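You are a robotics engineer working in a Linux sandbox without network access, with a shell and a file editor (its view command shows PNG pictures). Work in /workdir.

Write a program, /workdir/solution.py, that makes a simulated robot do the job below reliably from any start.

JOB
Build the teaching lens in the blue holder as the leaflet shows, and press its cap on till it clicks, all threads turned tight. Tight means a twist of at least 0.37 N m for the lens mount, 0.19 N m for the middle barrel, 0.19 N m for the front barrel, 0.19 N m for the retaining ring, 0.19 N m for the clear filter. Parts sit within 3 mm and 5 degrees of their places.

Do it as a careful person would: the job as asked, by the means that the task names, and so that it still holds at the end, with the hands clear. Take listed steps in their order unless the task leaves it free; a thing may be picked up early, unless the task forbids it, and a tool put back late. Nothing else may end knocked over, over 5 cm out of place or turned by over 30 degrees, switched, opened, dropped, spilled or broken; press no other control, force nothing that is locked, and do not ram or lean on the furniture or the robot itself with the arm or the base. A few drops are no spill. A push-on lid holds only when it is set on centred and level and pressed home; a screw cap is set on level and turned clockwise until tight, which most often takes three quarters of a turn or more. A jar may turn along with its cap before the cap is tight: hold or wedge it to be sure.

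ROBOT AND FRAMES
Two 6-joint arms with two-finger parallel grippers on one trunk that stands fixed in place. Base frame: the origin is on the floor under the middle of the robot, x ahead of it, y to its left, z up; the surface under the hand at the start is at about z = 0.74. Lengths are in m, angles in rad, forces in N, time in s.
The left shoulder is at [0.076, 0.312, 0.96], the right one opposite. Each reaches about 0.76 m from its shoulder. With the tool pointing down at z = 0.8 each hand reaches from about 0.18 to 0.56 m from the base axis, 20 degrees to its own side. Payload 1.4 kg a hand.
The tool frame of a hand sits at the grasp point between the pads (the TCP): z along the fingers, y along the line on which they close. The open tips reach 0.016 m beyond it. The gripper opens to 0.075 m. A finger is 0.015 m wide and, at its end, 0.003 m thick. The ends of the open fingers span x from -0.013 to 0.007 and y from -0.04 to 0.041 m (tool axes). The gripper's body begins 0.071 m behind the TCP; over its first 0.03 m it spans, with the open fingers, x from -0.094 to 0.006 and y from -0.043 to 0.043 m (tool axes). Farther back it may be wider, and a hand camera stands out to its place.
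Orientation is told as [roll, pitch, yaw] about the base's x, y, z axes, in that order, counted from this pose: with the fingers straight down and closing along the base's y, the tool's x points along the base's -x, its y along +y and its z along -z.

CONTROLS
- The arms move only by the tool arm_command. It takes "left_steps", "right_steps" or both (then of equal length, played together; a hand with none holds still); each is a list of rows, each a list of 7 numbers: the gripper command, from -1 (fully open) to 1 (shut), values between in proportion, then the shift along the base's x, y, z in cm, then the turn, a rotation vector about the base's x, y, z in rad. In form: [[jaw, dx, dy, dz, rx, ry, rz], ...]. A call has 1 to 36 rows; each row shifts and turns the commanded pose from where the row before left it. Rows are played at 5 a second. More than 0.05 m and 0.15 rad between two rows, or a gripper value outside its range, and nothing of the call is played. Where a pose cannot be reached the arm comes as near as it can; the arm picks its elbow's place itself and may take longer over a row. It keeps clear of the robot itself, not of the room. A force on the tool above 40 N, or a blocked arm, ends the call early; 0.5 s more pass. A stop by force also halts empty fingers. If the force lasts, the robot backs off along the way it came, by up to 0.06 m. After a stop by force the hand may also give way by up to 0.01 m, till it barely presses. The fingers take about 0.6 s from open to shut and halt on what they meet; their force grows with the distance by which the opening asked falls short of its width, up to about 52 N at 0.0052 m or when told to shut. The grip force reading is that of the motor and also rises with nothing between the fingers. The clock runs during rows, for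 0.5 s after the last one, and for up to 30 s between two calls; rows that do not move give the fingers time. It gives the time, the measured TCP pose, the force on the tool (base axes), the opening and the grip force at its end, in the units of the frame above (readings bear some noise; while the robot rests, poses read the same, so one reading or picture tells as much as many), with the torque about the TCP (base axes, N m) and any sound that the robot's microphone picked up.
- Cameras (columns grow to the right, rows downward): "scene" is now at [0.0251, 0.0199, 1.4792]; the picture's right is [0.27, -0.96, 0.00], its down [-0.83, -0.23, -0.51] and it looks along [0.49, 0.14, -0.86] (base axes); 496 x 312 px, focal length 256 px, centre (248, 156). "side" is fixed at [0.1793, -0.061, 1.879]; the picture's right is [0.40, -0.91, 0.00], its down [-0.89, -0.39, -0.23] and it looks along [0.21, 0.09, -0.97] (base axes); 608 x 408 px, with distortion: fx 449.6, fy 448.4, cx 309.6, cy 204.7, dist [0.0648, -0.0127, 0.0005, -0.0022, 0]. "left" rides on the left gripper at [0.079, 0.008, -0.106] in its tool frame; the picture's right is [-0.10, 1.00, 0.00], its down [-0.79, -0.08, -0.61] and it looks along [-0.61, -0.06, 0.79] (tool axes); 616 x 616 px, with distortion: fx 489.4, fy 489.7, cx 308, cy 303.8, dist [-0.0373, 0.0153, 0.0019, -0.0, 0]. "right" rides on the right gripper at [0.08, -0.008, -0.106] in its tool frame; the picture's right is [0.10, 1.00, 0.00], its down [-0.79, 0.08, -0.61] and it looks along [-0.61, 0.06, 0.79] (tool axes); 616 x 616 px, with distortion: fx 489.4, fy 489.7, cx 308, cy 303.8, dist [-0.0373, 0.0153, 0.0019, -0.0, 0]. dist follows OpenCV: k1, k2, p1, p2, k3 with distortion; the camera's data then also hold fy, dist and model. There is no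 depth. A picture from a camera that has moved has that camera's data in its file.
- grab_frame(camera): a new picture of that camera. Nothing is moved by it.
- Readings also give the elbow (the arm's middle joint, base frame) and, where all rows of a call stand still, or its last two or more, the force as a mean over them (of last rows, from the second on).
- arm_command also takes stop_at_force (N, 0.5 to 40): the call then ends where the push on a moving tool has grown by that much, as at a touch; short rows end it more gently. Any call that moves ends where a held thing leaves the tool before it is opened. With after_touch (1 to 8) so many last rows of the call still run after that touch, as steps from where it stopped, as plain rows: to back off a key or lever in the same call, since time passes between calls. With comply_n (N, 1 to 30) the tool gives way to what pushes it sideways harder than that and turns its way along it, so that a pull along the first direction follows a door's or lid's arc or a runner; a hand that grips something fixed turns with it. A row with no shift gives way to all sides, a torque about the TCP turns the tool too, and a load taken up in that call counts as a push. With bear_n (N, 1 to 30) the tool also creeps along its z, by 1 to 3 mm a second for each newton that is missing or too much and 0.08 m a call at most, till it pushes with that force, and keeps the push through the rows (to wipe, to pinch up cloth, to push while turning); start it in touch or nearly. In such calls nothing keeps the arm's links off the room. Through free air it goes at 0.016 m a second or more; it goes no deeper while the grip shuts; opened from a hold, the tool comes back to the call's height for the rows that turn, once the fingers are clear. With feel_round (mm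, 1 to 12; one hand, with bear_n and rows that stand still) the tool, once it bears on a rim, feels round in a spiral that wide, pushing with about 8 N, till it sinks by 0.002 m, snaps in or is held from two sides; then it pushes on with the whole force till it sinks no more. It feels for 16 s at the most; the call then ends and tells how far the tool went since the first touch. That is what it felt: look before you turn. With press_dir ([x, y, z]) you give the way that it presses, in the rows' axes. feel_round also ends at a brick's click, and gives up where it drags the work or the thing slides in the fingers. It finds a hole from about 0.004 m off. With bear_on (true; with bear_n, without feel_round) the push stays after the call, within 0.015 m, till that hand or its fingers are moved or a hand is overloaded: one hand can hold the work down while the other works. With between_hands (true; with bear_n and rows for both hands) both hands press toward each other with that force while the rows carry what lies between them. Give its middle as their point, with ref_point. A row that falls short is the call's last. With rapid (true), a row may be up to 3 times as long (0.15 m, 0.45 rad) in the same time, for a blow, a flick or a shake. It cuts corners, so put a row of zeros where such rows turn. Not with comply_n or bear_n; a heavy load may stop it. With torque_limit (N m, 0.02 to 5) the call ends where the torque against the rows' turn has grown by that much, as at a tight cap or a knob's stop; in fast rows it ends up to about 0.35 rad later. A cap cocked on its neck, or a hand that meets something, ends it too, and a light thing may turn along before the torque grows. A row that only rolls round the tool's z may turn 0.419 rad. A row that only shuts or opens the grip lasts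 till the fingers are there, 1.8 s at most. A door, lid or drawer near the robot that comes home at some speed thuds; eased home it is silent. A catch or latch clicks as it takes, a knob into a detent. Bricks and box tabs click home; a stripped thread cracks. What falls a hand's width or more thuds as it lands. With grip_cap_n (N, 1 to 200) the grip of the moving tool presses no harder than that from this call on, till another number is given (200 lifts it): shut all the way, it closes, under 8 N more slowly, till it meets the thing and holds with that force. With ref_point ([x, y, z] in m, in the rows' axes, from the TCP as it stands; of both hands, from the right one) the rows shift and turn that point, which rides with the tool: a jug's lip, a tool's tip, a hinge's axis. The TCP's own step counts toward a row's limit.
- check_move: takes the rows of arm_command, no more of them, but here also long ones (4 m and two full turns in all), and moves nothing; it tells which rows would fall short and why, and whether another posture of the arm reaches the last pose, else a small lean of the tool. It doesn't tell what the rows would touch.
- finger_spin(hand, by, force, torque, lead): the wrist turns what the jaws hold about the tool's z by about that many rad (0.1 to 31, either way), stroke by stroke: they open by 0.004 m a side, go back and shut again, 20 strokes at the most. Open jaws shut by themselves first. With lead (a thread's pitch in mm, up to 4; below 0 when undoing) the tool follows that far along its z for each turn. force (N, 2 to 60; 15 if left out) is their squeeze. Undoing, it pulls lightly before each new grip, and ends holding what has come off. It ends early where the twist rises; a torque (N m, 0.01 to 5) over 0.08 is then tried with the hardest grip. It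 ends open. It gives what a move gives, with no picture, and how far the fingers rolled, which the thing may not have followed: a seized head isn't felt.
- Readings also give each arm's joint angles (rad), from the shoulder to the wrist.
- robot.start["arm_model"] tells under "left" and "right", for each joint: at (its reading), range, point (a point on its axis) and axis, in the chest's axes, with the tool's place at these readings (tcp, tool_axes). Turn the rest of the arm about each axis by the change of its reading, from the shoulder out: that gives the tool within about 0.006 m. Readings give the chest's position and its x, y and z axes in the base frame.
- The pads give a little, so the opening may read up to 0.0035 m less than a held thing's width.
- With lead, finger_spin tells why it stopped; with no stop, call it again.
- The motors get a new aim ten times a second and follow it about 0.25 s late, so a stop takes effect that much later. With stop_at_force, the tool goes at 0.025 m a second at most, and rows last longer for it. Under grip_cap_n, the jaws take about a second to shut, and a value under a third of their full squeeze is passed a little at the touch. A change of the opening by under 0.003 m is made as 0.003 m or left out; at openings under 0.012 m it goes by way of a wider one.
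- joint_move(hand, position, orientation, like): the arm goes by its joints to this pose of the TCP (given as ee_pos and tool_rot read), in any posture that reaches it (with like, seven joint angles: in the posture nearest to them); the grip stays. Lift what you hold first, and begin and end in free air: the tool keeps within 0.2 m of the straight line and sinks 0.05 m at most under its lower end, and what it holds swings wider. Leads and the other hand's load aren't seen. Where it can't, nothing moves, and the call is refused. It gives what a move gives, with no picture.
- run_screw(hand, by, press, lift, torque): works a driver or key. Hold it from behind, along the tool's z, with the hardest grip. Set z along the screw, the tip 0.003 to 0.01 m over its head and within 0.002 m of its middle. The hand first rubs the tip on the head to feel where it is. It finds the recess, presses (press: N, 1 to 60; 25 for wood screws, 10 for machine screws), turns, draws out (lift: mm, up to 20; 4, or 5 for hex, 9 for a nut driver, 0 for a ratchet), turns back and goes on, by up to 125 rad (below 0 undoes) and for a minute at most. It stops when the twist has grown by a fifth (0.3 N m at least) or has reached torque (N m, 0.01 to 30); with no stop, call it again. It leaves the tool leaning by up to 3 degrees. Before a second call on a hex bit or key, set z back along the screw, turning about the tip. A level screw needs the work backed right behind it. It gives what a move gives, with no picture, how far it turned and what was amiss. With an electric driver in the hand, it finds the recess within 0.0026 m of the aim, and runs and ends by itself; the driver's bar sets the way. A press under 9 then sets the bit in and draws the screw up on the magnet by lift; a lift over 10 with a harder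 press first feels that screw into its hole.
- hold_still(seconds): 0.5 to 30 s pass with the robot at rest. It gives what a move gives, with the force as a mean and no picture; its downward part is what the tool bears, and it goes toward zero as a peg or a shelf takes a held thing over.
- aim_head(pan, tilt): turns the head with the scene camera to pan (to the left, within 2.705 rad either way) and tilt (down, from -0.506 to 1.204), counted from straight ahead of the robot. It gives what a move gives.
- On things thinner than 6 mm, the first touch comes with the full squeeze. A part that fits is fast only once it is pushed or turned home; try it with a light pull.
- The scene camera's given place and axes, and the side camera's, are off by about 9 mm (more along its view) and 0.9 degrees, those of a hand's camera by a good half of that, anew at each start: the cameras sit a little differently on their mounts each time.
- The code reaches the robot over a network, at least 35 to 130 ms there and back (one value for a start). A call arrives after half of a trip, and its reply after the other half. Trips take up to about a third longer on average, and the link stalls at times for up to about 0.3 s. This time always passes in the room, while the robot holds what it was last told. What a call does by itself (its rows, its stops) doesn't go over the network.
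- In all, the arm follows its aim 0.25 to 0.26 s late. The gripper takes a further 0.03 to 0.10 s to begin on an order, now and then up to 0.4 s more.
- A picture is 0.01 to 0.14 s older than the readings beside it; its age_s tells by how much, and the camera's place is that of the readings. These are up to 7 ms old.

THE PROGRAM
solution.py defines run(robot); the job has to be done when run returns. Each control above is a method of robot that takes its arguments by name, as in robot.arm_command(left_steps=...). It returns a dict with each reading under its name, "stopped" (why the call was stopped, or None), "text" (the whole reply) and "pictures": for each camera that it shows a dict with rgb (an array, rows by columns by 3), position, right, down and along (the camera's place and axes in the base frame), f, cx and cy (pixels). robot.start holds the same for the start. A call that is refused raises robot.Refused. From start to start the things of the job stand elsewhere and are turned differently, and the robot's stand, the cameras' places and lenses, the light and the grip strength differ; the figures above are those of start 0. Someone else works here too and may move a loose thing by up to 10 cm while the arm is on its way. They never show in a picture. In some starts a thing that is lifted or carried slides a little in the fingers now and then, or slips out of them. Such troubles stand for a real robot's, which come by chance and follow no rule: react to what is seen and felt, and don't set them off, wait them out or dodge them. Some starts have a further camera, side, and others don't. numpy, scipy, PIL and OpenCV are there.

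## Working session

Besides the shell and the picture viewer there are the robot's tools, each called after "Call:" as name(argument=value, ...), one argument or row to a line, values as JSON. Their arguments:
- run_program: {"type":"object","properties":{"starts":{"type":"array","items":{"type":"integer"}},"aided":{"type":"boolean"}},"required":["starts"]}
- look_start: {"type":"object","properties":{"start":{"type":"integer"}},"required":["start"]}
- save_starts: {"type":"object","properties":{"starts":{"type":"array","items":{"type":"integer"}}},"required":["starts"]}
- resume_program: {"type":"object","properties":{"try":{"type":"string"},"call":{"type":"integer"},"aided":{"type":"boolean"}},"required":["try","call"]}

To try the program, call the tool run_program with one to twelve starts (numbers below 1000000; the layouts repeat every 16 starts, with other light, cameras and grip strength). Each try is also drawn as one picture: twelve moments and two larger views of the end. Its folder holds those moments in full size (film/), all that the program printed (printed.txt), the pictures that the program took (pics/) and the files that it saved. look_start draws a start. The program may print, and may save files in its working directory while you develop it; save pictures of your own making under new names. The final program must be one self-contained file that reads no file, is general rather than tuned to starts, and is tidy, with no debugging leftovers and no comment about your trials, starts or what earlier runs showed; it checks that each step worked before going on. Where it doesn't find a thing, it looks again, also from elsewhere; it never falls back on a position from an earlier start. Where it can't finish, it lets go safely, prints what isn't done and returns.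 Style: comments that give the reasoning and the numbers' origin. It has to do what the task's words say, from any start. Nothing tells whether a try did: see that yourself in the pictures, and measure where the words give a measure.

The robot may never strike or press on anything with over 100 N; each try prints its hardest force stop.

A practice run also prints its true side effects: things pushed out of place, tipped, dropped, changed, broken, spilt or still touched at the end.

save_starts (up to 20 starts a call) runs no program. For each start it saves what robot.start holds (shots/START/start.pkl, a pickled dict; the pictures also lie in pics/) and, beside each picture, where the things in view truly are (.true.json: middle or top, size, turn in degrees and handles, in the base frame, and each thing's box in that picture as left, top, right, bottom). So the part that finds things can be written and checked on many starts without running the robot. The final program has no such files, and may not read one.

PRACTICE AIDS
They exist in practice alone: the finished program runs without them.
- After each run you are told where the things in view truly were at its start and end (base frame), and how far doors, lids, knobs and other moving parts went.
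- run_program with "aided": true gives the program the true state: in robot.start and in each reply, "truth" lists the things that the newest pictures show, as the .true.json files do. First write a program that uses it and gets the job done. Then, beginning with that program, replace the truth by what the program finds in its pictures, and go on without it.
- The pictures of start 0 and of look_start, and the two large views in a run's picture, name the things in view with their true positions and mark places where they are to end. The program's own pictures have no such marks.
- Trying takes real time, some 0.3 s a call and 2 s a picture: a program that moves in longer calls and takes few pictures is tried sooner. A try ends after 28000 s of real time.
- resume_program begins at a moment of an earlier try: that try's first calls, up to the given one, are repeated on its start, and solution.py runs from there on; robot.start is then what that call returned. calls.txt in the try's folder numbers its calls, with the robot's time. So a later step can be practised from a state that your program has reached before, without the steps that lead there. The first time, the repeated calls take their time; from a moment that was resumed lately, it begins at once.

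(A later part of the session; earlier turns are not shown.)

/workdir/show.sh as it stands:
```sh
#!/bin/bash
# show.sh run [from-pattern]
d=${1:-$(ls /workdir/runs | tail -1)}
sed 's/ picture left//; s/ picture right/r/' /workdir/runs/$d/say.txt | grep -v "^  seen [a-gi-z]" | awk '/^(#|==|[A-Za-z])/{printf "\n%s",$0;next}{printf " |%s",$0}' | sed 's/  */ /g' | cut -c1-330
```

```bash
cd /workdir && ./show.sh | sed -n '/CHECKPOINT.*calibrated/,$p' | sed 's/ p \[[^]]*\]//; s/t=[0-9]* //' | head -150
```

```text
== CHECKPOINT 25 calibrated
fetch lens mount [0.349 0.241 0.74 ] (np.float64(1.7763568394002506e-16), np.float64(-0.20138490038863854), np.float64(0.42))
#26 l rows 7 yaw -0.20 F [0.6, -0.8, 0.4] T [-0.01, 0.03, -0.01] op 0.059 0.0 
#27 | seen holder score 0.67 share 0.60 miss [ 0.4 -1. -8.5] [ 0.3 -0. -0.1]
#28 l rows 2 yaw -0.21 F [0.2, -0.5, -0.4] T [-0.02, -0.02, -0.01] op 0.059 0.0 
#29 l rows 6 yaw -0.21 F [-0.3, 0.7, -0.1] T [-0.03, -0.01, -0.01] op 0.059 0.1 
#30
#31 l rows 2 yaw -0.21 F [0.4, -0.1, 0.5] T [-0.03, 0.0, -0.03] op 0.059 0.0 
#32 l rows 2 yaw -0.20 F [-0.4, 0.6, 1.1] T [0.02, 0.05, 0.0] op 0.059 0.0 
#33 l rows 2 yaw -0.20 F [1.0, 0.7, 0.0] T [0.02, 0.04, -0.02] op 0.059 0.1 | settled [ 0.5869 -0.2486 0.3521]
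#34 l rows 1 yaw -0.20 F [0.02, -0.26, -0.2] T [-0.03, -0.03, 0.0] op 0.0447 54.9 
#35 l rows 4 yaw -0.20 F [0.0, -0.1, -1.4] T [-0.01, -0.01, -0.01] op 0.0447 54.3 
#36 | load lens mount score 0.80 moved [0.7 0.1 0.3] [-0. -0.2 0. ]
#37 l rows 12 yaw 0.26 F [-0.1, 0.4, -0.4] T [-0.01, 0.04, 0.0] op 0.0447 54.4 
#38 | load lens mount score 0.83 moved [ 0.1 0. -0. ] [-0. 0. 0.] | seen holder score 0.61 share 0.77 miss [-0.1 0.2 -0.2] [ 0.6 -0. 0. ] | TRUTH lens mount [0.519, 0.144, 0.815] foot [0.798, 0.832] yaw 27.0 tilt 1 | held est [0.5176 0.1433 0.7973] rel [-2.2 3.1 57.3] [ 0.4 -0. ]
#39 l rows 4 yaw 0.26 F [-2.8, 1.3, -0.6] T [-0.03, 0.0, 0.03] op 0.0447 54.6 
#40 l rows 2 yaw 0.26 F [-1.7, 0.2, -0.6] T [0.0, 0.04, -0.01] op 0.0447 54.7 
#41 l rows 2 yaw 0.27 F [-0.7, -0.3, -1.2] T [-0.01, -0.01, -0.01] op 0.0447 54.6 
#42 | load lens mount score 0.84 moved [ 0. -0. -0.] [ 0. 0. -0.] | seen holder score 0.54 share 0.69 miss [-0.4 -0.1 0.3] [ 0. -0. -0.1] | TRUTH lens mount [0.522, 0.141, 0.787] foot [0.77, 0.804] yaw 28.0 tilt 0 | held est [0.5206 0.1401 0.7693] rel [ 0.8 -0.1 29.3] [0.1 0.3]
== CHECKPOINT 42 hover lens mount
#43 l rows 2 yaw 0.27 F [-0.6, 1.1, -1.3] T [-0.04, 0.04, -0.03] op 0.0447 54.5 
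#44 l rows 2 yaw 0.27 F [-0.4, -0.5, -0.3] T [-0.03, 0.01, -0.01] op 0.0447 55.0 
#45 l rows 2 yaw 0.27 F [-0.1, 0.5, -0.8] T [0.0, 0.01, 0.0] op 0.0447 54.1 | seek foot [ 0.7 -0.6 26.2] [-0.1 -0.1]
#46 l rows 3 yaw 0.27 F [-1.13, 0.65, -0.76] T [0.01, -0.02, 0.02] op 0.0447 54.4 | seek foot [-1.4 -0.2 20.5] [-0.1 -0.1]
#47 l rows 3 yaw 0.27 F [-1.22, 0.46, 2.38] T [-0.08, -0.06, 0.0] op 0.0447 54.9 | seek foot [-1.2 0.3 17.5] [ 0. -0.]
#48 l rows 3 yaw 0.27 F [-1.03, 0.75, 4.5] T [-0.08, 0.02, 0.01] op 0.0447 54.4 | seek foot [-1.4 0.1 17.3] [ 0. -0.]
#49 | load lens mount score 0.81 moved [-0.1 -0. 0. ] [ 0.1 -0.2 -0. ] | TRUTH lens mount [0.52, 0.14, 0.775] foot [0.758, 0.792] yaw 28.0 tilt 0 | held est [0.5185 0.1402 0.7573] rel [-1.3 -0. 17.3] [-0.2 0. ]
== CHECKPOINT 49 in lens mount
#50 l rows 3 yaw 0.20 F [-1.9, 0.9, 4.0] T [-0.33, -0.3, 0.06] op 0.0447 54.6 | turn 0.08 foot [-1.7 -0. 17.2] [ 0.7 -0. ]
#51 l rows 3 yaw 0.12 F [0.0, 0.0, 4.6] T [-0.09, 0.07, 0.01] op 0.0447 55.0 | turn 0.16 foot [-1.6 -0. 17.3] [ 0.8 -0. ]
#52 l rows 3 yaw 0.04 F [-2.3, 0.9, 3.7] T [-0.25, -0.22, 0.06] op 0.0447 54.8 | turn 0.24 foot [-1.6 -0.4 17.1] [ 0.6 -0.1]
#53 l rows 3 yaw -0.04 F [-1.5, 0.3, 4.6] T [0.01, 0.18, 0.05] op 0.0447 54.7 | turn 0.32 foot [-1.6 0.2 17.3] [ 0.7 -0.1]
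#54 l rows 3 yaw -0.12 F [-0.8, 0.5, 3.2] T [-0.09, 0.07, 0.05] op 0.0447 54.5 | turn 0.40 foot [-1.6 0. 17.3] [ 0.7 -0.2]
#55 l rows 3 yaw -0.20 F [2.0, -0.3, 2.3] T [0.01, 0.26, 0.03] op 0.0447 55.4 | turn 0.48 foot [-1.3 0.2 17.4] [ 0.5 -0.1]
#56 l rows 3 yaw -0.28 F [2.1, 0.2, 1.8] T [-0.07, -0.08, 0.08] op 0.0447 55.1 | turn 0.56 foot [-0.6 0.8 17.8] [ 0.4 -0.3]
#57 l rows 3 yaw -0.36 F [-2.2, 0.5, 1.0] T [-0.05, -0.26, 0.1] op 0.0447 55.0 | turn 0.64 foot [-0.9 0.4 17.4] [ 0.5 -0.3]
#58 l rows 3 yaw -0.43 F [-0.9, -1.4, 2.3] T [0.04, 0.06, 0.16] op 0.0447 54.9 | turn 0.72 foot [-0.9 0.4 17.4] [ 0.5 -0.4]
#59 l rows 3 yaw -0.51 F [-2.1, 0.9, 1.0] T [0.1, -0.38, 0.17] op 0.0447 54.7 | turn 0.80 foot [-1. 0.4 17.3] [ 0.7 -0.4]
#60 l rows 3 yaw -0.59 F [0.2, -1.0, 2.0] T [0.21, 0.18, 0.2] op 0.0447 55.2 | turn 0.88 foot [-0.7 0.9 17.6] [ 0.6 -0.5]
#61 l rows 3 yaw -0.66 F [1.3, -1.5, 2.7] T [0.16, 0.01, 0.16] op 0.0447 55.0 | turn 0.96 foot [-0.5 0.8 17.9] [ 0.7 -0.5]
#62 l rows 3 yaw -0.74 F [0.1, -1.5, 0.8] T [0.16, 0.17, 0.31] op 0.0447 54.9 | turn 1.04 foot [-0.8 1. 17.3] [ 0.5 -0.4]
#63 l rows 3 yaw -0.80 F [-2.0, -1.9, 1.5] T [0.34, -0.17, 0.68] op 0.0447 54.5 | turn 1.12 foot [-0.8 0.9 17.2] [ 0.5 -0.4]
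#64 | load lens mount score 0.76 moved [-0.2 0. 0.1] [-0.1 -0.8 0. ] | TRUTH lens mount [0.52, 0.14, 0.775] foot [0.758, 0.792] yaw -34.0 tilt 0 | held est [0.5191 0.1401 0.7572] rel [-0.7 -0.1 17.2] [-0.1 0.1]
#65 l rows 2 yaw -0.80 F [-0.8, 0.0, -0.6] T [0.12, -0.09, 0.03] op 0.0447 55.3 
#66 l rows 1 yaw -0.80 F [-0.84, 0.14, -0.27] T [-0.02, 0.02, 0.02] op 0.0588 0.0 
#67 l rows 4 yaw -0.80 F [3.3, -1.6, -0.3] T [-0.01, -0.05, 0.03] op 0.0588 0.1 
#68 | TRUTH lens mount [0.52, 0.14, 0.775] foot [0.758, 0.792] yaw -34.0 tilt 0
SEAT lens mount 0.018000000000000016 | seen holder score 0.68 share 0.98 miss [ 0.3 0.8 -0.5] [ 0. -0. 0.]
== CHECKPOINT 68 built lens mount
fetch small lens cell [0.4241 0.2003 0.74 ] (np.float64(1.7763568394002506e-16), np.float64(-0.2673557682320983), np.float64(0.42))
#69 l rows 10 yaw -0.27 F [-0.6, -0.3, -0.2] T [-0.01, 0.0, 0.03] op 0.0428 0.1 
#70 | seen holder score 0.68 share 0.71 miss [-0. -0. -0.3] [-0.1 0. 0. ]
#71 l rows 2 yaw -0.27 F [0.4, -0.6, -0.6] T [0.01, -0.02, -0.01] op 0.0428 0.1 
#72 l rows 6 yaw -0.27 F [-0.8, 0.1, 0.0] T [-0.02, 0.03, 0.01] op 0.0428 0.2 
#73
#74 l rows 2 yaw -0.27 F [-0.1, -1.0, 0.8] T [-0.04, -0.01, 0.03] op 0.0428 0.1 
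#75 l rows 2 yaw -0.27 F [-0.2, -0.4, 0.5] T [0.02, -0.01, -0.01] op 0.0428 0.1 | settled [-0.601 0.1255 -1.1038]
#76 l rows 1 yaw -0.26 F [-0.55, -0.13, 0.26] T [0.01, -0.03, -0.02] op 0.0286 54.8 
#77 l rows 4 yaw -0.27 F [-0.9, 0.6, -0.9] T [-0.01, -0.03, -0.02] op 0.0286 55.0 
#78 | load small lens cell score 0.82 moved [ 0.4 -0. 0.2] [ 0.4 -0.9 -0.2]
#79 l rows 9 yaw -0.33 F [-0.6, 0.5, -1.9] T [-0.01, 0.02, -0.03] op 0.0286 55.0 
#80 | load small lens cell score 0.83 moved [ 0.1 -0. -0. ] [ 0. 0.1 -0. ] | seen holder score 0.69 share 0.87 miss [-1.1 0.1 -0.4] [0.1 0. 0. ] | TRUTH small lens cell [0.52, 0.144, 0.818] foot [0.805, 0.83] yaw 109.0 tilt 1 | held est [0.5187 0.144 0.8052] rel [-1. 3.8 65.2] [ 0.5 -0.1]
#81 l rows 2 yaw -0.34 F [-0.2, 0.0, -0.5] T [0.0, 0.01, 0.02] op 0.0286 55.8 
#82 l rows 2 yaw -0.33 F [-0.9, 0.7, -0.1] T [-0.02, 0.04, -0.04] op 0.0286 54.8 
#83 l rows 2 yaw -0.33 F [-2.4, 2.4, -0.9] T [-0.02, 0.0, 0.01] op 0.0286 55.5 
#84 | load small lens cell score 0.83 moved [-0.1 0. 0.1] [-0. -0. 0.] | seen holder score 0.67 share 0.87 miss [-0.6 0.1 0.1] [0.1 0. 0. ] | TRUTH small lens cell [0.521, 0.14, 0.808] foot [0.796, 0.82] yaw 109.0 tilt 1 | held est [0.52 0.1405 0.795 ] rel [ 0.3 0.3 55. ] [ 0.1 -0. ]
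== CHECKPOINT 84 hover small lens cell
#85 l rows 2 yaw -0.34 F [-1.0, -0.3, -0.8] T [0.02, 0.02, -0.01] op 0.0286 54.9 
#86 l rows 2 yaw -0.33 F [0.4, -0.6, -0.3] T [0.0, -0.01, 0.01] op 0.0286 55.0 
#87 l rows 2 yaw -0.33 F [-1.0, 0.0, -0.5] T [0.0, 0.03, 0.01] op 0.0286 54.9 | seek foot [-0.2 -0.8 54.5] [0. 0.2]
#88 l rows 3 yaw -0.33 F [-0.35, 0.18, -0.01] T [-0.01, 0.01, 0.03] op 0.0286 55.0 | seek foot [-1.6 -0.6 50.7] [0.2 0.1]
#89 l rows 3 yaw -0.33 F [0.46, -0.03, -0.29] T [0.03, 0.01, 0.05] op 0.0286 55.2 | seek foot [-0.6 0.6 45.4] [ 0.2 -0.2]
#90 l rows 3 yaw -0.33 F [0.9, -0.31, 2.17] T [0.01, -0.04, -0.01] op 0.0286 54.8 | seek foot [-0.9 0.7 37.6] [ 0.6 -0.2]
#91 l rows 3 yaw -0.33 F [-0.52, 0.31, 6.57] T [-0.01, -0.03, 0.0] op 0.0286 55.0 | seek foot [-0.9 0.6 37. ] [ 0.6 -0.2]
#92 l rows 3 yaw -0.33 F [-1.38, 0.26, 4.47] T [-0.01, 0.01, -0.02] op 0.0286 55.2 | seek foot [-0.7 0.9 37. ] [ 0.6 -0.2]
#93 | load small lens cell score 0.72 moved [ 0.3 0.1 -0.3] [-0.1 -0. 0.1] | seen holder score 0.62 share 0.84 miss [ 0.8 -0.7 -0. ] [ 0.1 -0. -0.1] | TRUTH small lens cell [0.52, 0.14, 0.79] foot [0.778, 0.803] yaw 109.0 tilt 1 | held est [0.5187 0.1402 0.7777] rel [-1.1 0.1 37.7] [ 0.5 -0.3]
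== CHECKPOINT 93 in small lens cell
#94 l rows 2 yaw -0.33 F [-2.4, 0.7, -0.2] T [0.04, 0.02, 0.03] op 0.0286 55.1 
#95 l rows 1 yaw -0.33 F [-1.14, 0.24, -0.05] T [-0.01, 0.01, -0.01] op 0.0426 0.1 
#96 l rows 3 yaw -0.33 F [-0.3, -0.9, -0.5] T [0.04, 0.01, -0.02] op 0.0426 0.0 
#97 | TRUTH small lens cell [0.52, 0.14, 0.79] foot [0.778, 0.802] yaw 109.0 tilt 0
SEAT small lens cell 0.038000000000000034 | seen holder score 0.69 share 0.96 miss [ 1. 0.4 -0.2] [-0.1 0. 0. ]
== CHECKPOINT 97 built small lens cell
fetch aperture ring [0.415 0.3399 0.74 ] (np.float64(1.7763568394002506e-16), np.float64(0.11194407747221564), np.float64(0.42))
#98 l rows 13 yaw 0.11 F [-1.6, -0.7, 0.6] T [0.02, 0.04, 0.02] op 0.0687 0.1 
#99
#100 l rows 2 yaw 0.11 F [-1.1, -0.2, -0.1] T [-0.01, 0.01, 0.03] op 0.0687 0.1 
#101 l rows 6 yaw 0.11 F [0.2, -0.7, 1.1] T [0.0, 0.01, 0.04] op 0.0687 0.1 
#102
#103 l rows 2 yaw 0.11 F [-1.1, -0.5, 0.1] T [0.0, -0.01, -0.02] op 0.0687 0.1 
#104 l rows 2 yaw 0.11 F [0.5, -0.6, -1.3] T [-0.01, 0.02, 0.0] op 0.0687 0.0 
#105 l rows 2 yaw 0.11 F [0.4, 0.7, -0.2] T [-0.02, 0.01, -0.03] op 0.0687 0.0 
#106 l rows 2 yaw 0.11 F [0.4, -0.7, 0.9] T [-0.01, 0.0, -0.03] op 0.0687 0.1 | settled [0.0437 0.0406 0.024 ]
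#107 l rows 1 yaw 0.11 F [0.57, 0.07, 0.27] T [0.05, -0.01, -0.01] op 0.0552 54.6 
#108 l rows 4 yaw 0.11 F [-0.7, 0.2, -0.4] T [0.0, -0.03, 0.01] op 0.0552 55.2 
#109 | load aperture ring score 0.82 moved [ 1. -0.3 0.1] [ 0.1 -0.2 -0. ]
#110 l rows 14 yaw -0.33 F [2.3, -1.1, -1.0] T [0.04, 0.04, 0.02] op 0.0552 55.1 
#111 | load aperture ring score 0.83 moved [-0. 0. 0.] [-0. -0. 0.] | seen holder score 0.68 share 0.82 miss [-0.6 0.3 -0.1] [ 0. -0. -0.] | TRUTH aperture ring [0.523, 0.144, 0.827] foot [0.819, 0.836] yaw -28.0 tilt 0 | held est [0.522 0.144 0.8183] rel [ 2.2 3.9 78.3] [0.1 0. ]
#112 l rows 3 yaw -0.33 F [-0.3, 0.7, 0.4] T [-0.01, -0.01, 0.0] op 0.0552 55.4 
#113 l rows 2 yaw -0.33 F [0.1, -0.2, -0.1] T [-0.01, 0.0, -0.02] op 0.0552 55.5 
#114 l rows 2 yaw -0.34 F [0.3, 0.3, -1.4] T [-0.03, 0.04, -0.02] op 0.0552 55.0 
#115 | load aperture ring score 0.84 moved [ 0.1 0. -0.1] [-0. 0.1 -0. ] | seen holder score 0.64 share 0.72 miss [-0.7 -0. -0.1] [0.1 0. 0. ] | TRUTH aperture ring [0.518, 0.142, 0.81] foot [0.801, 0.819] yaw -29.0 tilt 0 | held est [0.5164 0.142 0.8008] rel [-3.4 1.9 60.8] [ 0.4 -0.2]
== CHECKPOINT 115 hover aperture ring
#116 l rows 3 yaw -0.34 F [0.5, 0.4, -0.3] T [0.03, 0.02, 0.0] op 0.0552 54.7 
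#117 l rows 2 yaw -0.34 F [0.9, -0.2, -0.3] T [-0.01, 0.01, -0.02] op 0.0552 54.7 
#118 l rows 2 yaw -0.34 F [-1.4, 0.9, -0.2] T [0.03, -0.01, -0.01] op 0.0552 55.4 
#119 | load aperture ring score 0.80 moved [-0.1 -0. 0.1] [ 0. -0.1 -0. ] | seen holder score 0.60 share 0.67 miss [-0.1 0.1 -0.1] [0. 0. 0.] | TRUTH aperture ring [0.52, 0.14, 0.796] foot [0.787, 0.805] yaw -29.0 tilt 0 | held est [0.5188 0.1403 0.7869] rel [-1. 0.2 46.9] [-0.1 -0.1]
#120 l rows 2 yaw -0.34 F [-0.8, 0.1, -0.1] T [0.0, -0.01, 0.01] op 0.0552 55.1 
#121 l rows 2 yaw -0.34 F [-0.3, -0.4, 0.1] T [0.01, 0.0, 0.0] op 0.0552 54.9 | seek foot [-0.2 0. 46.7] [ 0.1 -0.2]
#122 l rows 3 yaw -0.34 F [-0.88, 0.25, -0.32] T [-0.01, 0.0, 0.02] op 0.0552 54.7 | seek foot [-1.4 0.8 42.2] [0.4 0. ]
#123 l rows 3 yaw -0.34 F [0.62, 0.06, 0.32] T [0.02, -0.01, 0.02] op 0.0552 54.7 | seek foot [-1.6 0. 37.1] [ 0.4 -0.1]
#124 l rows 3 yaw -0.33 F [-0.75, 0.64, 0.63] T [0.01, -0.02, 0.01] op 0.0552 54.7 | seek foot [-1.8 0.4 28. ] [ 0.7 -0.2]
#125 l rows 3 yaw -0.33 F [-3.05, 1.12, 3.72] T [-0.02, -0.09, 0.0] op 0.0552 55.0 | seek foot [-1.1 -0.1 27.3] [ 0.8 -0.3]
#126 l rows 3 yaw -0.34 F [-2.55, 0.98, 4.97] T [-0.06, -0.08, -0.02] op 0.0552 54.7 | seek foot [-1.1 -0.3 27.2] [ 0.8 -0.3]
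#127 | load aperture ring score 0.66 moved [ 0. 0. -0.1] [-0. -0. 0.] | seen holder score 0.62 share 0.55 miss [-0.2 -0.6 0.3] [-0.2 -0. -0. ] | TRUTH aperture ring [0.52, 0.14, 0.777] foot [0.768, 0.786] yaw -29.0 tilt 1 | held est [0.5188 0.1398 0.7678] rel [-1. -0.3 27.8] [ 0.8 -0.3]
== CHECKPOINT 127 in aperture ring
#128 l rows 2 yaw -0.33 F [-0.2, -0.3, 0.7] T [0.01, -0.03, 0.0] op 0.0552 55.4 
#129 l rows 1 yaw -0.33 F [0.44, -0.03, -0.03] T [-0.04, -0.01, 0.01] op 0.0693 0.0 
#130 l rows 5 yaw -0.34 F [-0.4, 0.8, -0.5] T [-0.02, -0.01, -0.02] op 0.0693 0.1 
#131 | TRUTH aperture ring [0.52, 0.14, 0.777] foot [0.768, 0.786] yaw -29.0 tilt 0
SEAT aperture ring 0.028249999999999997 | seen holder score 0.71 share 0.96 miss [ 0.8 0.4 -0.4] [ 0.1 -0. -0. ]
== CHECKPOINT 131 built aperture ring
fetch middle barrel [ 0.357 -0.194 0.74 ] (np.float64(1.7763568394002506e-16), np.float64(-1.0294842352707338), np.float64(0.42))
#132 l rows 18 yaw -1.03 F [-0.9, 1.8, 0.1] T [-0.04, -0.03, 0.02] op 0.0611 0.1 
#133
#134 l rows 2 yaw -1.03 F [0.6, 0.3, 0.2] T [0.01, 0.0, 0.05] op 0.0611 0.1 
#135 l rows 6 yaw -1.03 F [0.5, 0.0, 0.4] T [0.04, 0.04, 0.01] op 0.0611 0.0 
#136
#137 l rows 2 yaw -1.03 F [0.0, 0.4, 0.0] T [0.03, 0.01, 0.02] op 0.0611 0.2 
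#138 l rows 2 yaw -1.03 F [-0.7, 0.2, -0.1] T [0.01, -0.01, 0.01] op 0.0611 0.0 | settled [-0.5843 -0.1074 0.1786]
#139 l rows 1 yaw -1.03 F [0.64, -1.26, 0.2] T [0.03, 0.03, 0.03] op 0.0479 55.0 
#140 l rows 4 yaw -1.03 F [-0.5, 0.6, -1.5] T [-0.02, 0.01, 0.06] op 0.0477 55.1 
#141 | load middle barrel score 0.54 moved [ 0.6 -0.1 3.4] [ 0.2 0.9 -0.1]
#142 l rows 18 yaw 0.26 F [0.2, 0.2, -0.8] T [0.02, 0.01, 0.03] op 0.0477 54.5 
#143 | load middle barrel score 0.52 moved [ 0.6 0.1 -0.8] [-0.5 0.3 0.2] | seen holder score 0.73 share 0.69 miss [ 0.6 0.3 -0.1] [0.1 0.1 0.1] | TRUTH middle barrel [0.518, 0.142, 0.835] foot [0.815, 0.856] yaw 71.0 tilt 1 | held est [0.5164 0.1413 0.8147] rel [-3.3 1.2 74.7] [ 1.1 -0.5]
#144 l rows 2 yaw 0.26 F [0.8, 0.1, -1.1] T [0.02, 0.0, 0.01] op 0.0477 54.8 
#145 l rows 2 yaw 0.27 F [-0.7, 0.0, -1.2] T [0.01, -0.02, -0.02] op 0.0477 55.1 
#146 l rows 2 yaw 0.27 F [-1.1, 0.1, -0.9] T [-0.04, -0.02, 0.0] op 0.0477 54.7 
#147 | load middle barrel score 0.53 moved [-0.5 0.3 0.6] [-0.2 -0.3 0.1] | seen holder score 0.71 share 0.66 miss [ 0. 0.2 -0.2] [0.1 0. 0.1] | TRUTH middle barrel [0.521, 0.141, 0.826] foot [0.805, 0.848] yaw 71.0 tilt 2 | held est [0.5197 0.1406 0.8052] rel [-0. 0.5 65.2] [-0.1 -0.3]
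== CHECKPOINT 147 hover middle barrel
#148 l rows 2 yaw 0.27 F [-0.3, 0.4, -1.0] T [0.01, 0.02, 0.03] op 0.0477 54.9 
#149 l rows 2 yaw 0.27 F [-0.9, 0.0, -0.3] T [-0.01, 0.01, 0.03] op 0.0477 55.3 
#150 l rows 2 yaw 0.27 F [0.8, -0.4, -0.7] T [0.0, -0.04, -0.03] op 0.0477 54.8 
#151 | load middle barrel score 0.54 moved [-0.2 0.1 0.3] [-0.3 -0.1 0.2] | seen holder score 0.63 share 0.63 miss [-0.4 0.1 -0.2] [0. 0. 0.1] | TRUTH middle barrel [0.52, 0.141, 0.815] foot [0.794, 0.836] yaw 71.0 tilt 1 | held est [0.5192 0.141 0.7937] rel [-0.5 0.9 53.7] [ 0.5 -0.3]
#152 l rows 2 yaw 0.26 F [-0.7, -0.7, -1.0] T [0.01, 0.03, 0.02] op 0.0477 54.5 
#153 l rows 2 yaw 0.26 F [-1.5, 0.8, -2.1] T [-0.02, 0.02, -0.03] op 0.0477 54.8 
#154 l rows 2 yaw 0.27 F [0.5, -0.7, -0.8] T [0.0, 0.02, 0.03] op 0.0477 55.2 | seek foot [-0.5 0.6 53.8] [0.3 0.2]
#155 l rows 3 yaw 0.26 F [1.16, -0.59, -0.66] T [-0.01, 0.03, -0.01] op 0.0477 54.6 | seek foot [-1.6 -0.3 51.8] [0.3 0.2]
#156 l rows 3 yaw 0.27 F [-1.51, 1.22, -0.14] T [-0.02, 0.03, 0.0] op 0.0477 54.9 | seek foot [-1.5 0.6 48.5] [0.3 0.1]
#157 l rows 3 yaw 0.26 F [-0.96, 0.42, 1.28] T [0.18, 0.12, 0.03] op 0.0477 55.2 | seek foot [-0.3 0.8 47.7] [ 0.3 -0. ]
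```

```bash
cd /workdir && ./show.sh | sed -n '/^#158/,$p' | sed 's/ p \[[^]]*\]//; s/t=[0-9]* //; s/l rows [0-9]* //' | awk 'NR<45 || /TRUTH|SEAT/ || /turn/ && NR%3==0' | cut -c1-250 | head -90
```

```text
#158 yaw 0.26 F [-0.54, 0.16, 1.58] T [0.2, 0.11, 0.05] op 0.0477 55.5 | seek foot [-0.3 0.8 47.7] [ 0.3 -0. ]
#159 | load middle barrel score 0.62 moved [ 1.2 -0. -0.7] [ 0.2 -0.1 -0.1] | seen holder score 0.61 share 0.54 miss [ 0.7 -0.5 0.2] [0. 0. 0.] | TRUTH middle barrel [0.52, 0.14, 0.809] foot [0.789, 0.829] yaw 71.0 tilt 0 | held est [0.5184 0.1398 0.
== CHECKPOINT 159 in middle barrel
#160 yaw 0.20 F [-2.5, 1.2, 4.5] T [-0.25, -0.27, 0.06] op 0.0477 54.7 | turn 0.08 foot [-2. -0.7 48.1] [ 1.4 -0. ]
#161 yaw 0.12 F [-0.2, 0.3, 4.7] T [-0.07, -0.07, 0.09] op 0.0477 55.3 | turn 0.16 foot [-1.9 0.2 48. ] [ 1.5 -0.1]
#162 yaw 0.03 F [-4.4, 1.4, 3.1] T [-0.14, -0.27, 0.08] op 0.0477 54.9 | turn 0.24 foot [-2.1 0.4 47.8] [ 1.6 -0.2]
#163 yaw -0.04 F [-1.9, -0.1, 4.1] T [-0.16, -0.11, 0.02] op 0.0477 54.8 | turn 0.32 foot [-2.2 0.1 47.9] [ 1.5 -0.4]
#164 yaw -0.13 F [-2.0, 1.0, 3.4] T [-0.14, -0.27, 0.01] op 0.0477 55.5 | turn 0.40 foot [-2.5 -0.2 47.8] [ 1.6 -0.5]
#165 yaw -0.21 F [-0.3, 0.5, 0.4] T [0.08, 0.06, 0.07] op 0.0477 54.6 | turn 0.48 foot [-2. 0.4 48.2] [ 1.3 -0.5]
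#166 yaw -0.29 F [-2.6, 0.2, 0.4] T [0.07, -0.08, 0.04] op 0.0477 54.7 | turn 0.56 foot [-2. 0.9 48.1] [ 1.4 -0.6]
#167 yaw -0.37 F [1.3, -1.9, -0.8] T [0.06, -0.04, 0.04] op 0.0477 55.2 | turn 0.64 foot [-1.8 0.9 48.5] [ 1.2 -0.6]
#168 yaw -0.45 F [-2.4, -0.2, 0.6] T [0.1, 0.05, 0.03] op 0.0477 55.1 | turn 0.72 foot [-2.1 0.8 48.1] [ 1.1 -0.8]
#169 yaw -0.53 F [-1.2, 1.0, 1.5] T [0.07, 0.21, 0.07] op 0.0477 55.2 | turn 0.80 foot [-2. 1. 47.8] [ 1. -0.9]
#170 yaw -0.61 F [-1.0, 0.4, 1.1] T [0.09, -0.03, 0.05] op 0.0477 55.0 | turn 0.88 foot [-1.9 1.1 48. ] [ 0.9 -0.9]
#171 yaw -0.69 F [-1.5, 0.1, 0.0] T [0.04, -0.07, 0.03] op 0.0477 54.9 | turn 0.96 foot [-1.8 1.2 48.1] [ 0.9 -1.1]
#172 yaw -0.77 F [-3.2, 1.5, 0.6] T [-0.05, -0.36, 0.0] op 0.0477 54.8 | turn 1.04 foot [-1.5 1.4 48. ] [ 0.9 -1.2]
#173 yaw -0.85 F [-2.1, -0.4, 2.1] T [0.28, -0.04, 0.05] op 0.0477 55.0 | turn 1.12 foot [-1.4 1.9 48.1] [ 1. -1.4]
#174 yaw -0.93 F [-2.9, 0.8, -0.1] T [0.1, -0.46, 0.0] op 0.0477 54.6 | turn 1.20 foot [-1.2 1.9 48. ] [ 0.9 -1.6]
#175 yaw -1.02 F [-4.3, 0.9, 0.1] T [0.24, -0.7, 0.0] op 0.0477 54.8 | turn 1.28 foot [-1.1 2.2 47.9] [ 0.9 -1.7]
#176 | load middle barrel score 0.65 moved [-1. -0.1 0.5] [ 0.2 -1.9 -0.1] | seen holder score 0.66 share 0.54 miss [ 0.6 -0.3 -0. ] [-0.2 -0.1 -0.1] | TRUTH middle barrel [0.52, 0.14, 0.809] foot [0.789, 0.829] yaw -2.0 tilt 0 | held est [0.5187 0.1
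#177 yaw -1.02 F [-1.6, 0.2, -0.4] T [0.0, -0.32, 0.04] op 0.0477 54.6 
#178 yaw -1.02 F [0.27, -0.18, -0.34] T [-0.01, -0.02, 0.01] op 0.0617 0.0 
#179 yaw 0.26 F [-2.1, 1.1, -0.2] T [-0.03, 0.01, -0.05] op 0.0617 0.1 
#180 yaw 0.26 F [-1.8, 1.9, 0.3] T [-0.03, 0.06, -0.01] op 0.0617 0.0 
#181 yaw 0.27 F [0.05, 0.46, 0.65] T [-0.11, -0.09, -0.04] op 0.0481 54.5 
#182 yaw 0.20 F [1.0, -0.1, 2.3] T [-0.28, 0.04, 0.02] op 0.0481 55.3 | turn 1.36 foot [-0.1 -0.1 48.9] [-0. 0.1]
#183 yaw 0.12 F [-0.6, 0.9, 0.6] T [-0.27, 0.01, 0.01] op 0.0481 54.8 | turn 1.44 foot [-0.1 0.2 49.1] [0.2 0.1]
#184 yaw 0.04 F [0.7, 0.5, 2.2] T [-0.18, 0.03, 0.04] op 0.0481 55.6 | turn 1.52 foot [-0.1 0.1 49. ] [0.3 0.1]
#185 yaw -0.04 F [-1.4, 0.8, 0.8] T [-0.25, -0.15, 0.0] op 0.0481 54.8 | turn 1.60 foot [-0.3 -0.6 48.9] [ 0.5 -0. ]
#186 yaw -0.12 F [1.7, 0.3, 1.7] T [-0.2, 0.16, 0.05] op 0.0481 54.7 | turn 1.68 foot [ 0.2 -0.3 49.2] [ 0.2 -0. ]
#187 yaw -0.20 F [0.0, 0.1, 0.7] T [-0.24, -0.1, 0.02] op 0.0481 54.9 | turn 1.76 foot [ 0.2 -0.6 49.1] [ 0.2 -0. ]
#188 yaw -0.28 F [0.1, 0.8, 1.3] T [-0.2, -0.06, 0.03] op 0.0481 55.1 | turn 1.84 foot [ 0.5 0.2 48.9] [ 0.4 -0.1]
#189 yaw -0.36 F [1.1, 0.0, 1.4] T [-0.1, 0.01, 0.03] op 0.0481 54.7 | turn 1.92 foot [ 0.4 0.2 49. ] [ 0.4 -0. ]
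#190 yaw -0.44 F [-0.1, -0.7, 2.4] T [-0.09, 0.14, 0.05] op 0.0481 54.9 | turn 2.00 foot [ 0.4 -0.1 49. ] [ 0.3 -0.1]
#191 yaw -0.52 F [1.3, -0.6, 1.3] T [-0.02, 0.14, 0.06] op 0.0481 55.0 | turn 2.08 foot [ 0.3 -0.2 49.1] [0.2 0. ]
#192 yaw -0.60 F [0.3, 0.8, -0.1] T [-0.07, 0.17, 0.07] op 0.0481 55.4 | turn 2.16 foot [ 0.3 -0.4 49. ] [-0.1 0.1]
#193 yaw -0.68 F [0.7, 0.1, 0.5] T [-0.04, 0.17, 0.03] op 0.0481 54.9 | turn 2.24 foot [ 0.3 -0.4 49. ] [0. 0.1]
#194 yaw -0.77 F [2.8, -1.2, 1.0] T [0.08, 0.0, 0.06] op 0.0481 54.8 | turn 2.32 foot [ 0.6 -0.1 49.5] [0.2 0. ]
#195 yaw -0.85 F [1.9, -0.6, -0.3] T [-0.01, 0.2, 0.05] op 0.0481 54.5 | turn 2.40 foot [ 0.4 -0.3 49.4] [0.1 0.1]
#196 yaw -0.92 F [-0.5, 1.0, 0.1] T [-0.06, 0.05, 0.06] op 0.0481 54.8 | turn 2.48 foot [ 0.2 -0.7 49.2] [-0. 0.]
#197 yaw -1.01 F [-0.8, 0.2, 0.5] T [-0.2, 0.03, 0.08] op 0.0481 54.4 | turn 2.56 foot [ 0.2 -1.2 49.1] [-0. 0.1]
#198 | load middle barrel score 0.65 moved [ 2.6 -0.5 -0.1] [-0.2 0.3 0.1] | seen holder score 0.66 share 0.53 miss [-0.4 -0.1 -0.5] [-0. -0. -0.] | TRUTH middle barrel [0.52, 0.14, 0.809] foot [0.789, 0.829] yaw -75.0 tilt 0 | held est [0.5188 0.140
#199 yaw -1.01 F [-0.6, 0.1, 0.4] T [-0.03, -0.14, 0.0] op 0.0481 54.6 
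#200 yaw -1.01 F [0.14, -0.15, 0.29] T [-0.02, -0.01, 0.02] op 0.0619 0.1 
#207 yaw 0.04 F [0.2, 2.1, 0.7] T [-0.27, -0.19, 0.06] op 0.0483 54.8 | turn 2.80 foot [ 0.2 -0.5 48.6] [ 0.1 -0.1]
#210 yaw -0.20 F [0.0, 0.4, 1.7] T [-0.14, -0.07, 0.04] op 0.0483 54.4 | turn 3.04 foot [ 0.7 -0.2 48.5] [-0.1 -0.1]
#213 yaw -0.44 F [0.3, 0.4, -0.3] T [-0.11, 0.08, 0.06] op 0.0483 54.7 | turn 3.28 foot [ 0.1 -1.4 48.6] [-0.1 -0.1]
#216 yaw -0.69 F [0.0, 0.0, -0.5] T [-0.12, -0.11, 0.03] op 0.0483 55.3 | turn 3.52 foot [ 0.4 -1.5 48.6] [-0.2 0.1]
#219 yaw -0.92 F [-0.8, 0.3, 0.5] T [-0.13, 0.07, 0.05] op 0.0483 54.9 | turn 3.76 foot [ 0.2 -2.1 48.6] [-0.2 0.2]
#221 | load middle barrel score 0.65 moved [ 2.6 -0.6 -0.3] [-0.1 0.4 0. ] | seen holder score 0.65 share 0.53 miss [-0.1 0. 0.1] [-0.2 -0. -0.1] | TRUTH middle barrel [0.52, 0.14, 0.809] foot [0.789, 0.829] yaw -148.0 tilt 0 | held est [0.5185 0.140
#228 yaw 0.19 F [-3.5, 0.8, 0.5] T [-0.08, -0.05, 0.0] op 0.0483 54.3 | turn 3.92 foot [-0.3 -0.6 48.8] [-0.1 -0.2]
#231 yaw -0.04 F [2.3, 0.1, 1.7] T [-0.21, 0.15, 0.06] op 0.0483 54.7 | turn 4.16 foot [-0.4 -0.8 48.9] [ 0.1 -0.1]
#234 yaw -0.28 F [0.9, 0.0, 1.8] T [0.04, 0.11, 0.08] op 0.0483 55.1 | turn 4.40 foot [-0.1 -0.5 49.2] [-0. -0.1]
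#237 yaw -0.53 F [1.3, -0.1, 0.4] T [-0.11, -0.16, 0.07] op 0.0483 55.0 | turn 4.64 foot [ 0.4 0.1 49.3] [ 0.1 -0.1]
#240 yaw -0.77 F [-1.0, -0.1, -0.3] T [-0.18, -0.06, 0.01] op 0.0481 54.6 | turn 4.88 foot [ 0.1 -0.6 48.8] [-0.1 -0.1]
#243 yaw -1.00 F [-0.6, 0.5, -0.1] T [-0.08, 0.02, 0.09] op 0.0483 54.3 | turn 5.12 foot [-0. -1.1 49. ] [-0.2 -0.1]
#244 | load middle barrel score 0.65 moved [ 2.3 -0.3 0.4] [ 0. 0.2 -0. ] | seen holder score 0.65 share 0.55 miss [-0.2 0.2 0.3] [-0.3 -0. -0. ] | TRUTH middle barrel [0.52, 0.14, 0.808] foot [0.788, 0.828] yaw 139.0 tilt 0 | held est [0.5184 0.141 
#252 yaw 0.11 F [2.2, -0.6, 0.7] T [0.06, 0.18, 0.05] op 0.0479 55.0 | turn 5.28 foot [ 0.5 0.5 47.9] [-0.1 -0. ]
#255 yaw -0.12 F [0.2, 0.2, 1.4] T [-0.15, -0.11, 0.04] op 0.0479 54.2 | turn 5.52 foot [ 0.2 0. 47.6] [-0. -0.2]
#258 yaw -0.36 F [-2.6, -0.1, 0.0] T [-0.06, -0.17, 0.07] op 0.0479 54.9 | turn 5.76 foot [-0.2 -0.9 47.9] [ 0. -0.2]
#261 yaw -0.60 F [1.3, -0.6, -0.1] T [0.08, 0.39, 0.05] op 0.0479 55.6 | turn 6.00 foot [-0.3 -0.2 47.8] [-0.3 -0.1]
#264 yaw -0.85 F [-1.6, -0.5, -1.0] T [-0.01, -0.09, 0.1] op 0.0479 55.4 | turn 6.24 foot [-0.3 -1.3 47.5] [-0.2 -0.1]
#267 | load middle barrel score 0.65 moved [ 1.9 -0. -0.5] [ 0.2 0.2 -0.1] | seen holder score 0.62 share 0.54 miss [ 0.2 0.1 -0.3] [-0.3 -0. -0.1] | TRUTH middle barrel [0.52, 0.14, 0.808] foot [0.788, 0.828] yaw 66.0 tilt 0 | held est [0.5183 0.140
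#273 yaw 0.20 F [0.3, -0.6, 1.6] T [-0.02, 0.13, 0.03] op 0.0481 54.4 | turn 6.48 foot [ 0.1 0.2 47.8] [-0. 0.]
#276 yaw -0.04 F [0.6, 0.1, 2.8] T [-0.13, 0.04, 0.07] op 0.0481 54.8 | turn 6.72 foot [ 0.1 -0.1 47.8] [ 0.1 -0.1]
#279 yaw -0.28 F [0.3, 0.3, 0.5] T [-0.07, -0.09, 0.02] op 0.0481 54.5 | turn 6.96 foot [ 0.3 -0. 48. ] [ 0.2 -0.1]
#282 yaw -0.52 F [-1.7, 0.4, -0.2] T [-0.09, -0.17, 0.1] op 0.0481 55.1 | turn 7.20 foot [-0.1 -1. 47.7] [ 0.1 -0.3]
#285 yaw -0.76 F [-1.2, 0.6, -0.5] T [-0.05, -0.13, 0.03] op 0.0481 55.3 | turn 7.44 foot [ 0.4 -0.6 47.7] [ 0.2 -0.3]
#288 yaw -1.01 F [0.6, -0.4, -0.2] T [0.02, -0.05, 0.08] op 0.0481 54.7 | turn 7.68 foot [ 0.5 -0.1 48.2] [-0.1 -0.3]
#289 | load middle barrel score 0.65 moved [ 2.1 -0.6 -0.3] [ 0.1 -0.1 -0. ] | seen holder score 0.65 share 0.53 miss [ 0.3 0. -0.4] [-0.3 -0. -0.1] | TRUTH middle barrel [0.52, 0.14, 0.808] foot [0.788, 0.828] yaw -7.0 tilt 0 | held est [0.5186 0.14
#299 | TRUTH middle barrel [0.52, 0.14, 0.808] foot [0.788, 0.828] yaw -7.0 tilt 0
SEAT middle barrel 0.04800000000000004 | seen holder score 0.62 share 0.85 miss [0.7 0.4 0.4] [-0.5 0. 0. ]
```

```bash
cd /workdir; ls; ls src dev runs; wc -l src/* dev/*.py; cat build.sh show.sh
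```

```text
__pycache__
build.sh
dev
pics
runs
shots
show.sh
solution.py
src
start0
v
dev:
M1.pkl
ba.pkl
devtools.py
e2.py
e3.py
e4.py
e5.py
e6.py
e7.py
fing.py
kin.py
lib.py
models0.py
models1.py
mont.py
obs_004_start14.pkl
obs_007_start11.pkl
obs_007_start12.pkl
obs_007_start5.pkl
refine.py
t1.py
t10.py
t11.py
t12.py
t13.py
t14.py
t15.py
t16.py
t17.py
t18.py
t2.py
t3.py
t4.py
t5.py
t6.py
t7.py
t8.py
t9.py
vis0.py
x0.py
x1.py
x2.py
x3.py

runs:
002_start3
003_start0
004_start13
004_start14
005_start13
007_start11
007_start12
007_start5
008_start5
009_start11
009_start5
010_start5
011_start14
012_start14
013_start14

src:
a_geometry.py
b_kit.py
c_vision.py
d_rig.py
e_hand.py
f_plan.py
g_job.py
   147 src/a_geometry.py
    79 src/b_kit.py
   260 src/c_vision.py
   129 src/d_rig.py
   107 src/e_hand.py
    65 src/f_plan.py
   303 src/g_job.py
    88 dev/devtools.py
    25 dev/e2.py
    17 dev/e3.py
    19 dev/e4.py
    25 dev/e5.py
    10 dev/e6.py
     9 dev/e7.py
    40 dev/fing.py
    82 dev/kin.py
  1178 dev/lib.py
    15 dev/models0.py
    15 dev/models1.py
     8 dev/mont.py
    23 dev/refine.py
    27 dev/t1.py
    36 dev/t10.py
    41 dev/t11.py
    19 dev/t12.py
    19 dev/t13.py
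    20 dev/t14.py
    11 dev/t15.py
    17 dev/t16.py
    11 dev/t17.py
    11 dev/t18.py
    25 dev/t2.py
    16 dev/t3.py
    18 dev/t4.py
    15 dev/t5.py
     9 dev/t6.py
    44 dev/t7.py
    52 dev/t8.py
    46 dev/t9.py
   105 dev/vis0.py
   114 dev/x0.py
    18 dev/x1.py
    20 dev/x2.py
     9 dev/x3.py
  3347 total
#!/bin/bash
# usage: build.sh [experiment file]
cd /workdir
cat src/[a-z]_*.py > dev/lib.py; cat dev/devtools.py >> dev/lib.py
cat dev/lib.py "$@" > solution.py
python3 -m py_compile solution.py
#!/bin/bash
# show.sh run [from-pattern]
d=${1:-$(ls /workdir/runs | tail -1)}
sed 's/ picture left//; s/ picture right/r/' /workdir/runs/$d/say.txt | grep -v "^  seen [a-gi-z]" | awk '/^(#|==|[A-Za-z])/{printf "\n%s",$0;next}{printf " |%s",$0}' | sed 's/  */ /g' | cut -c1-330
```

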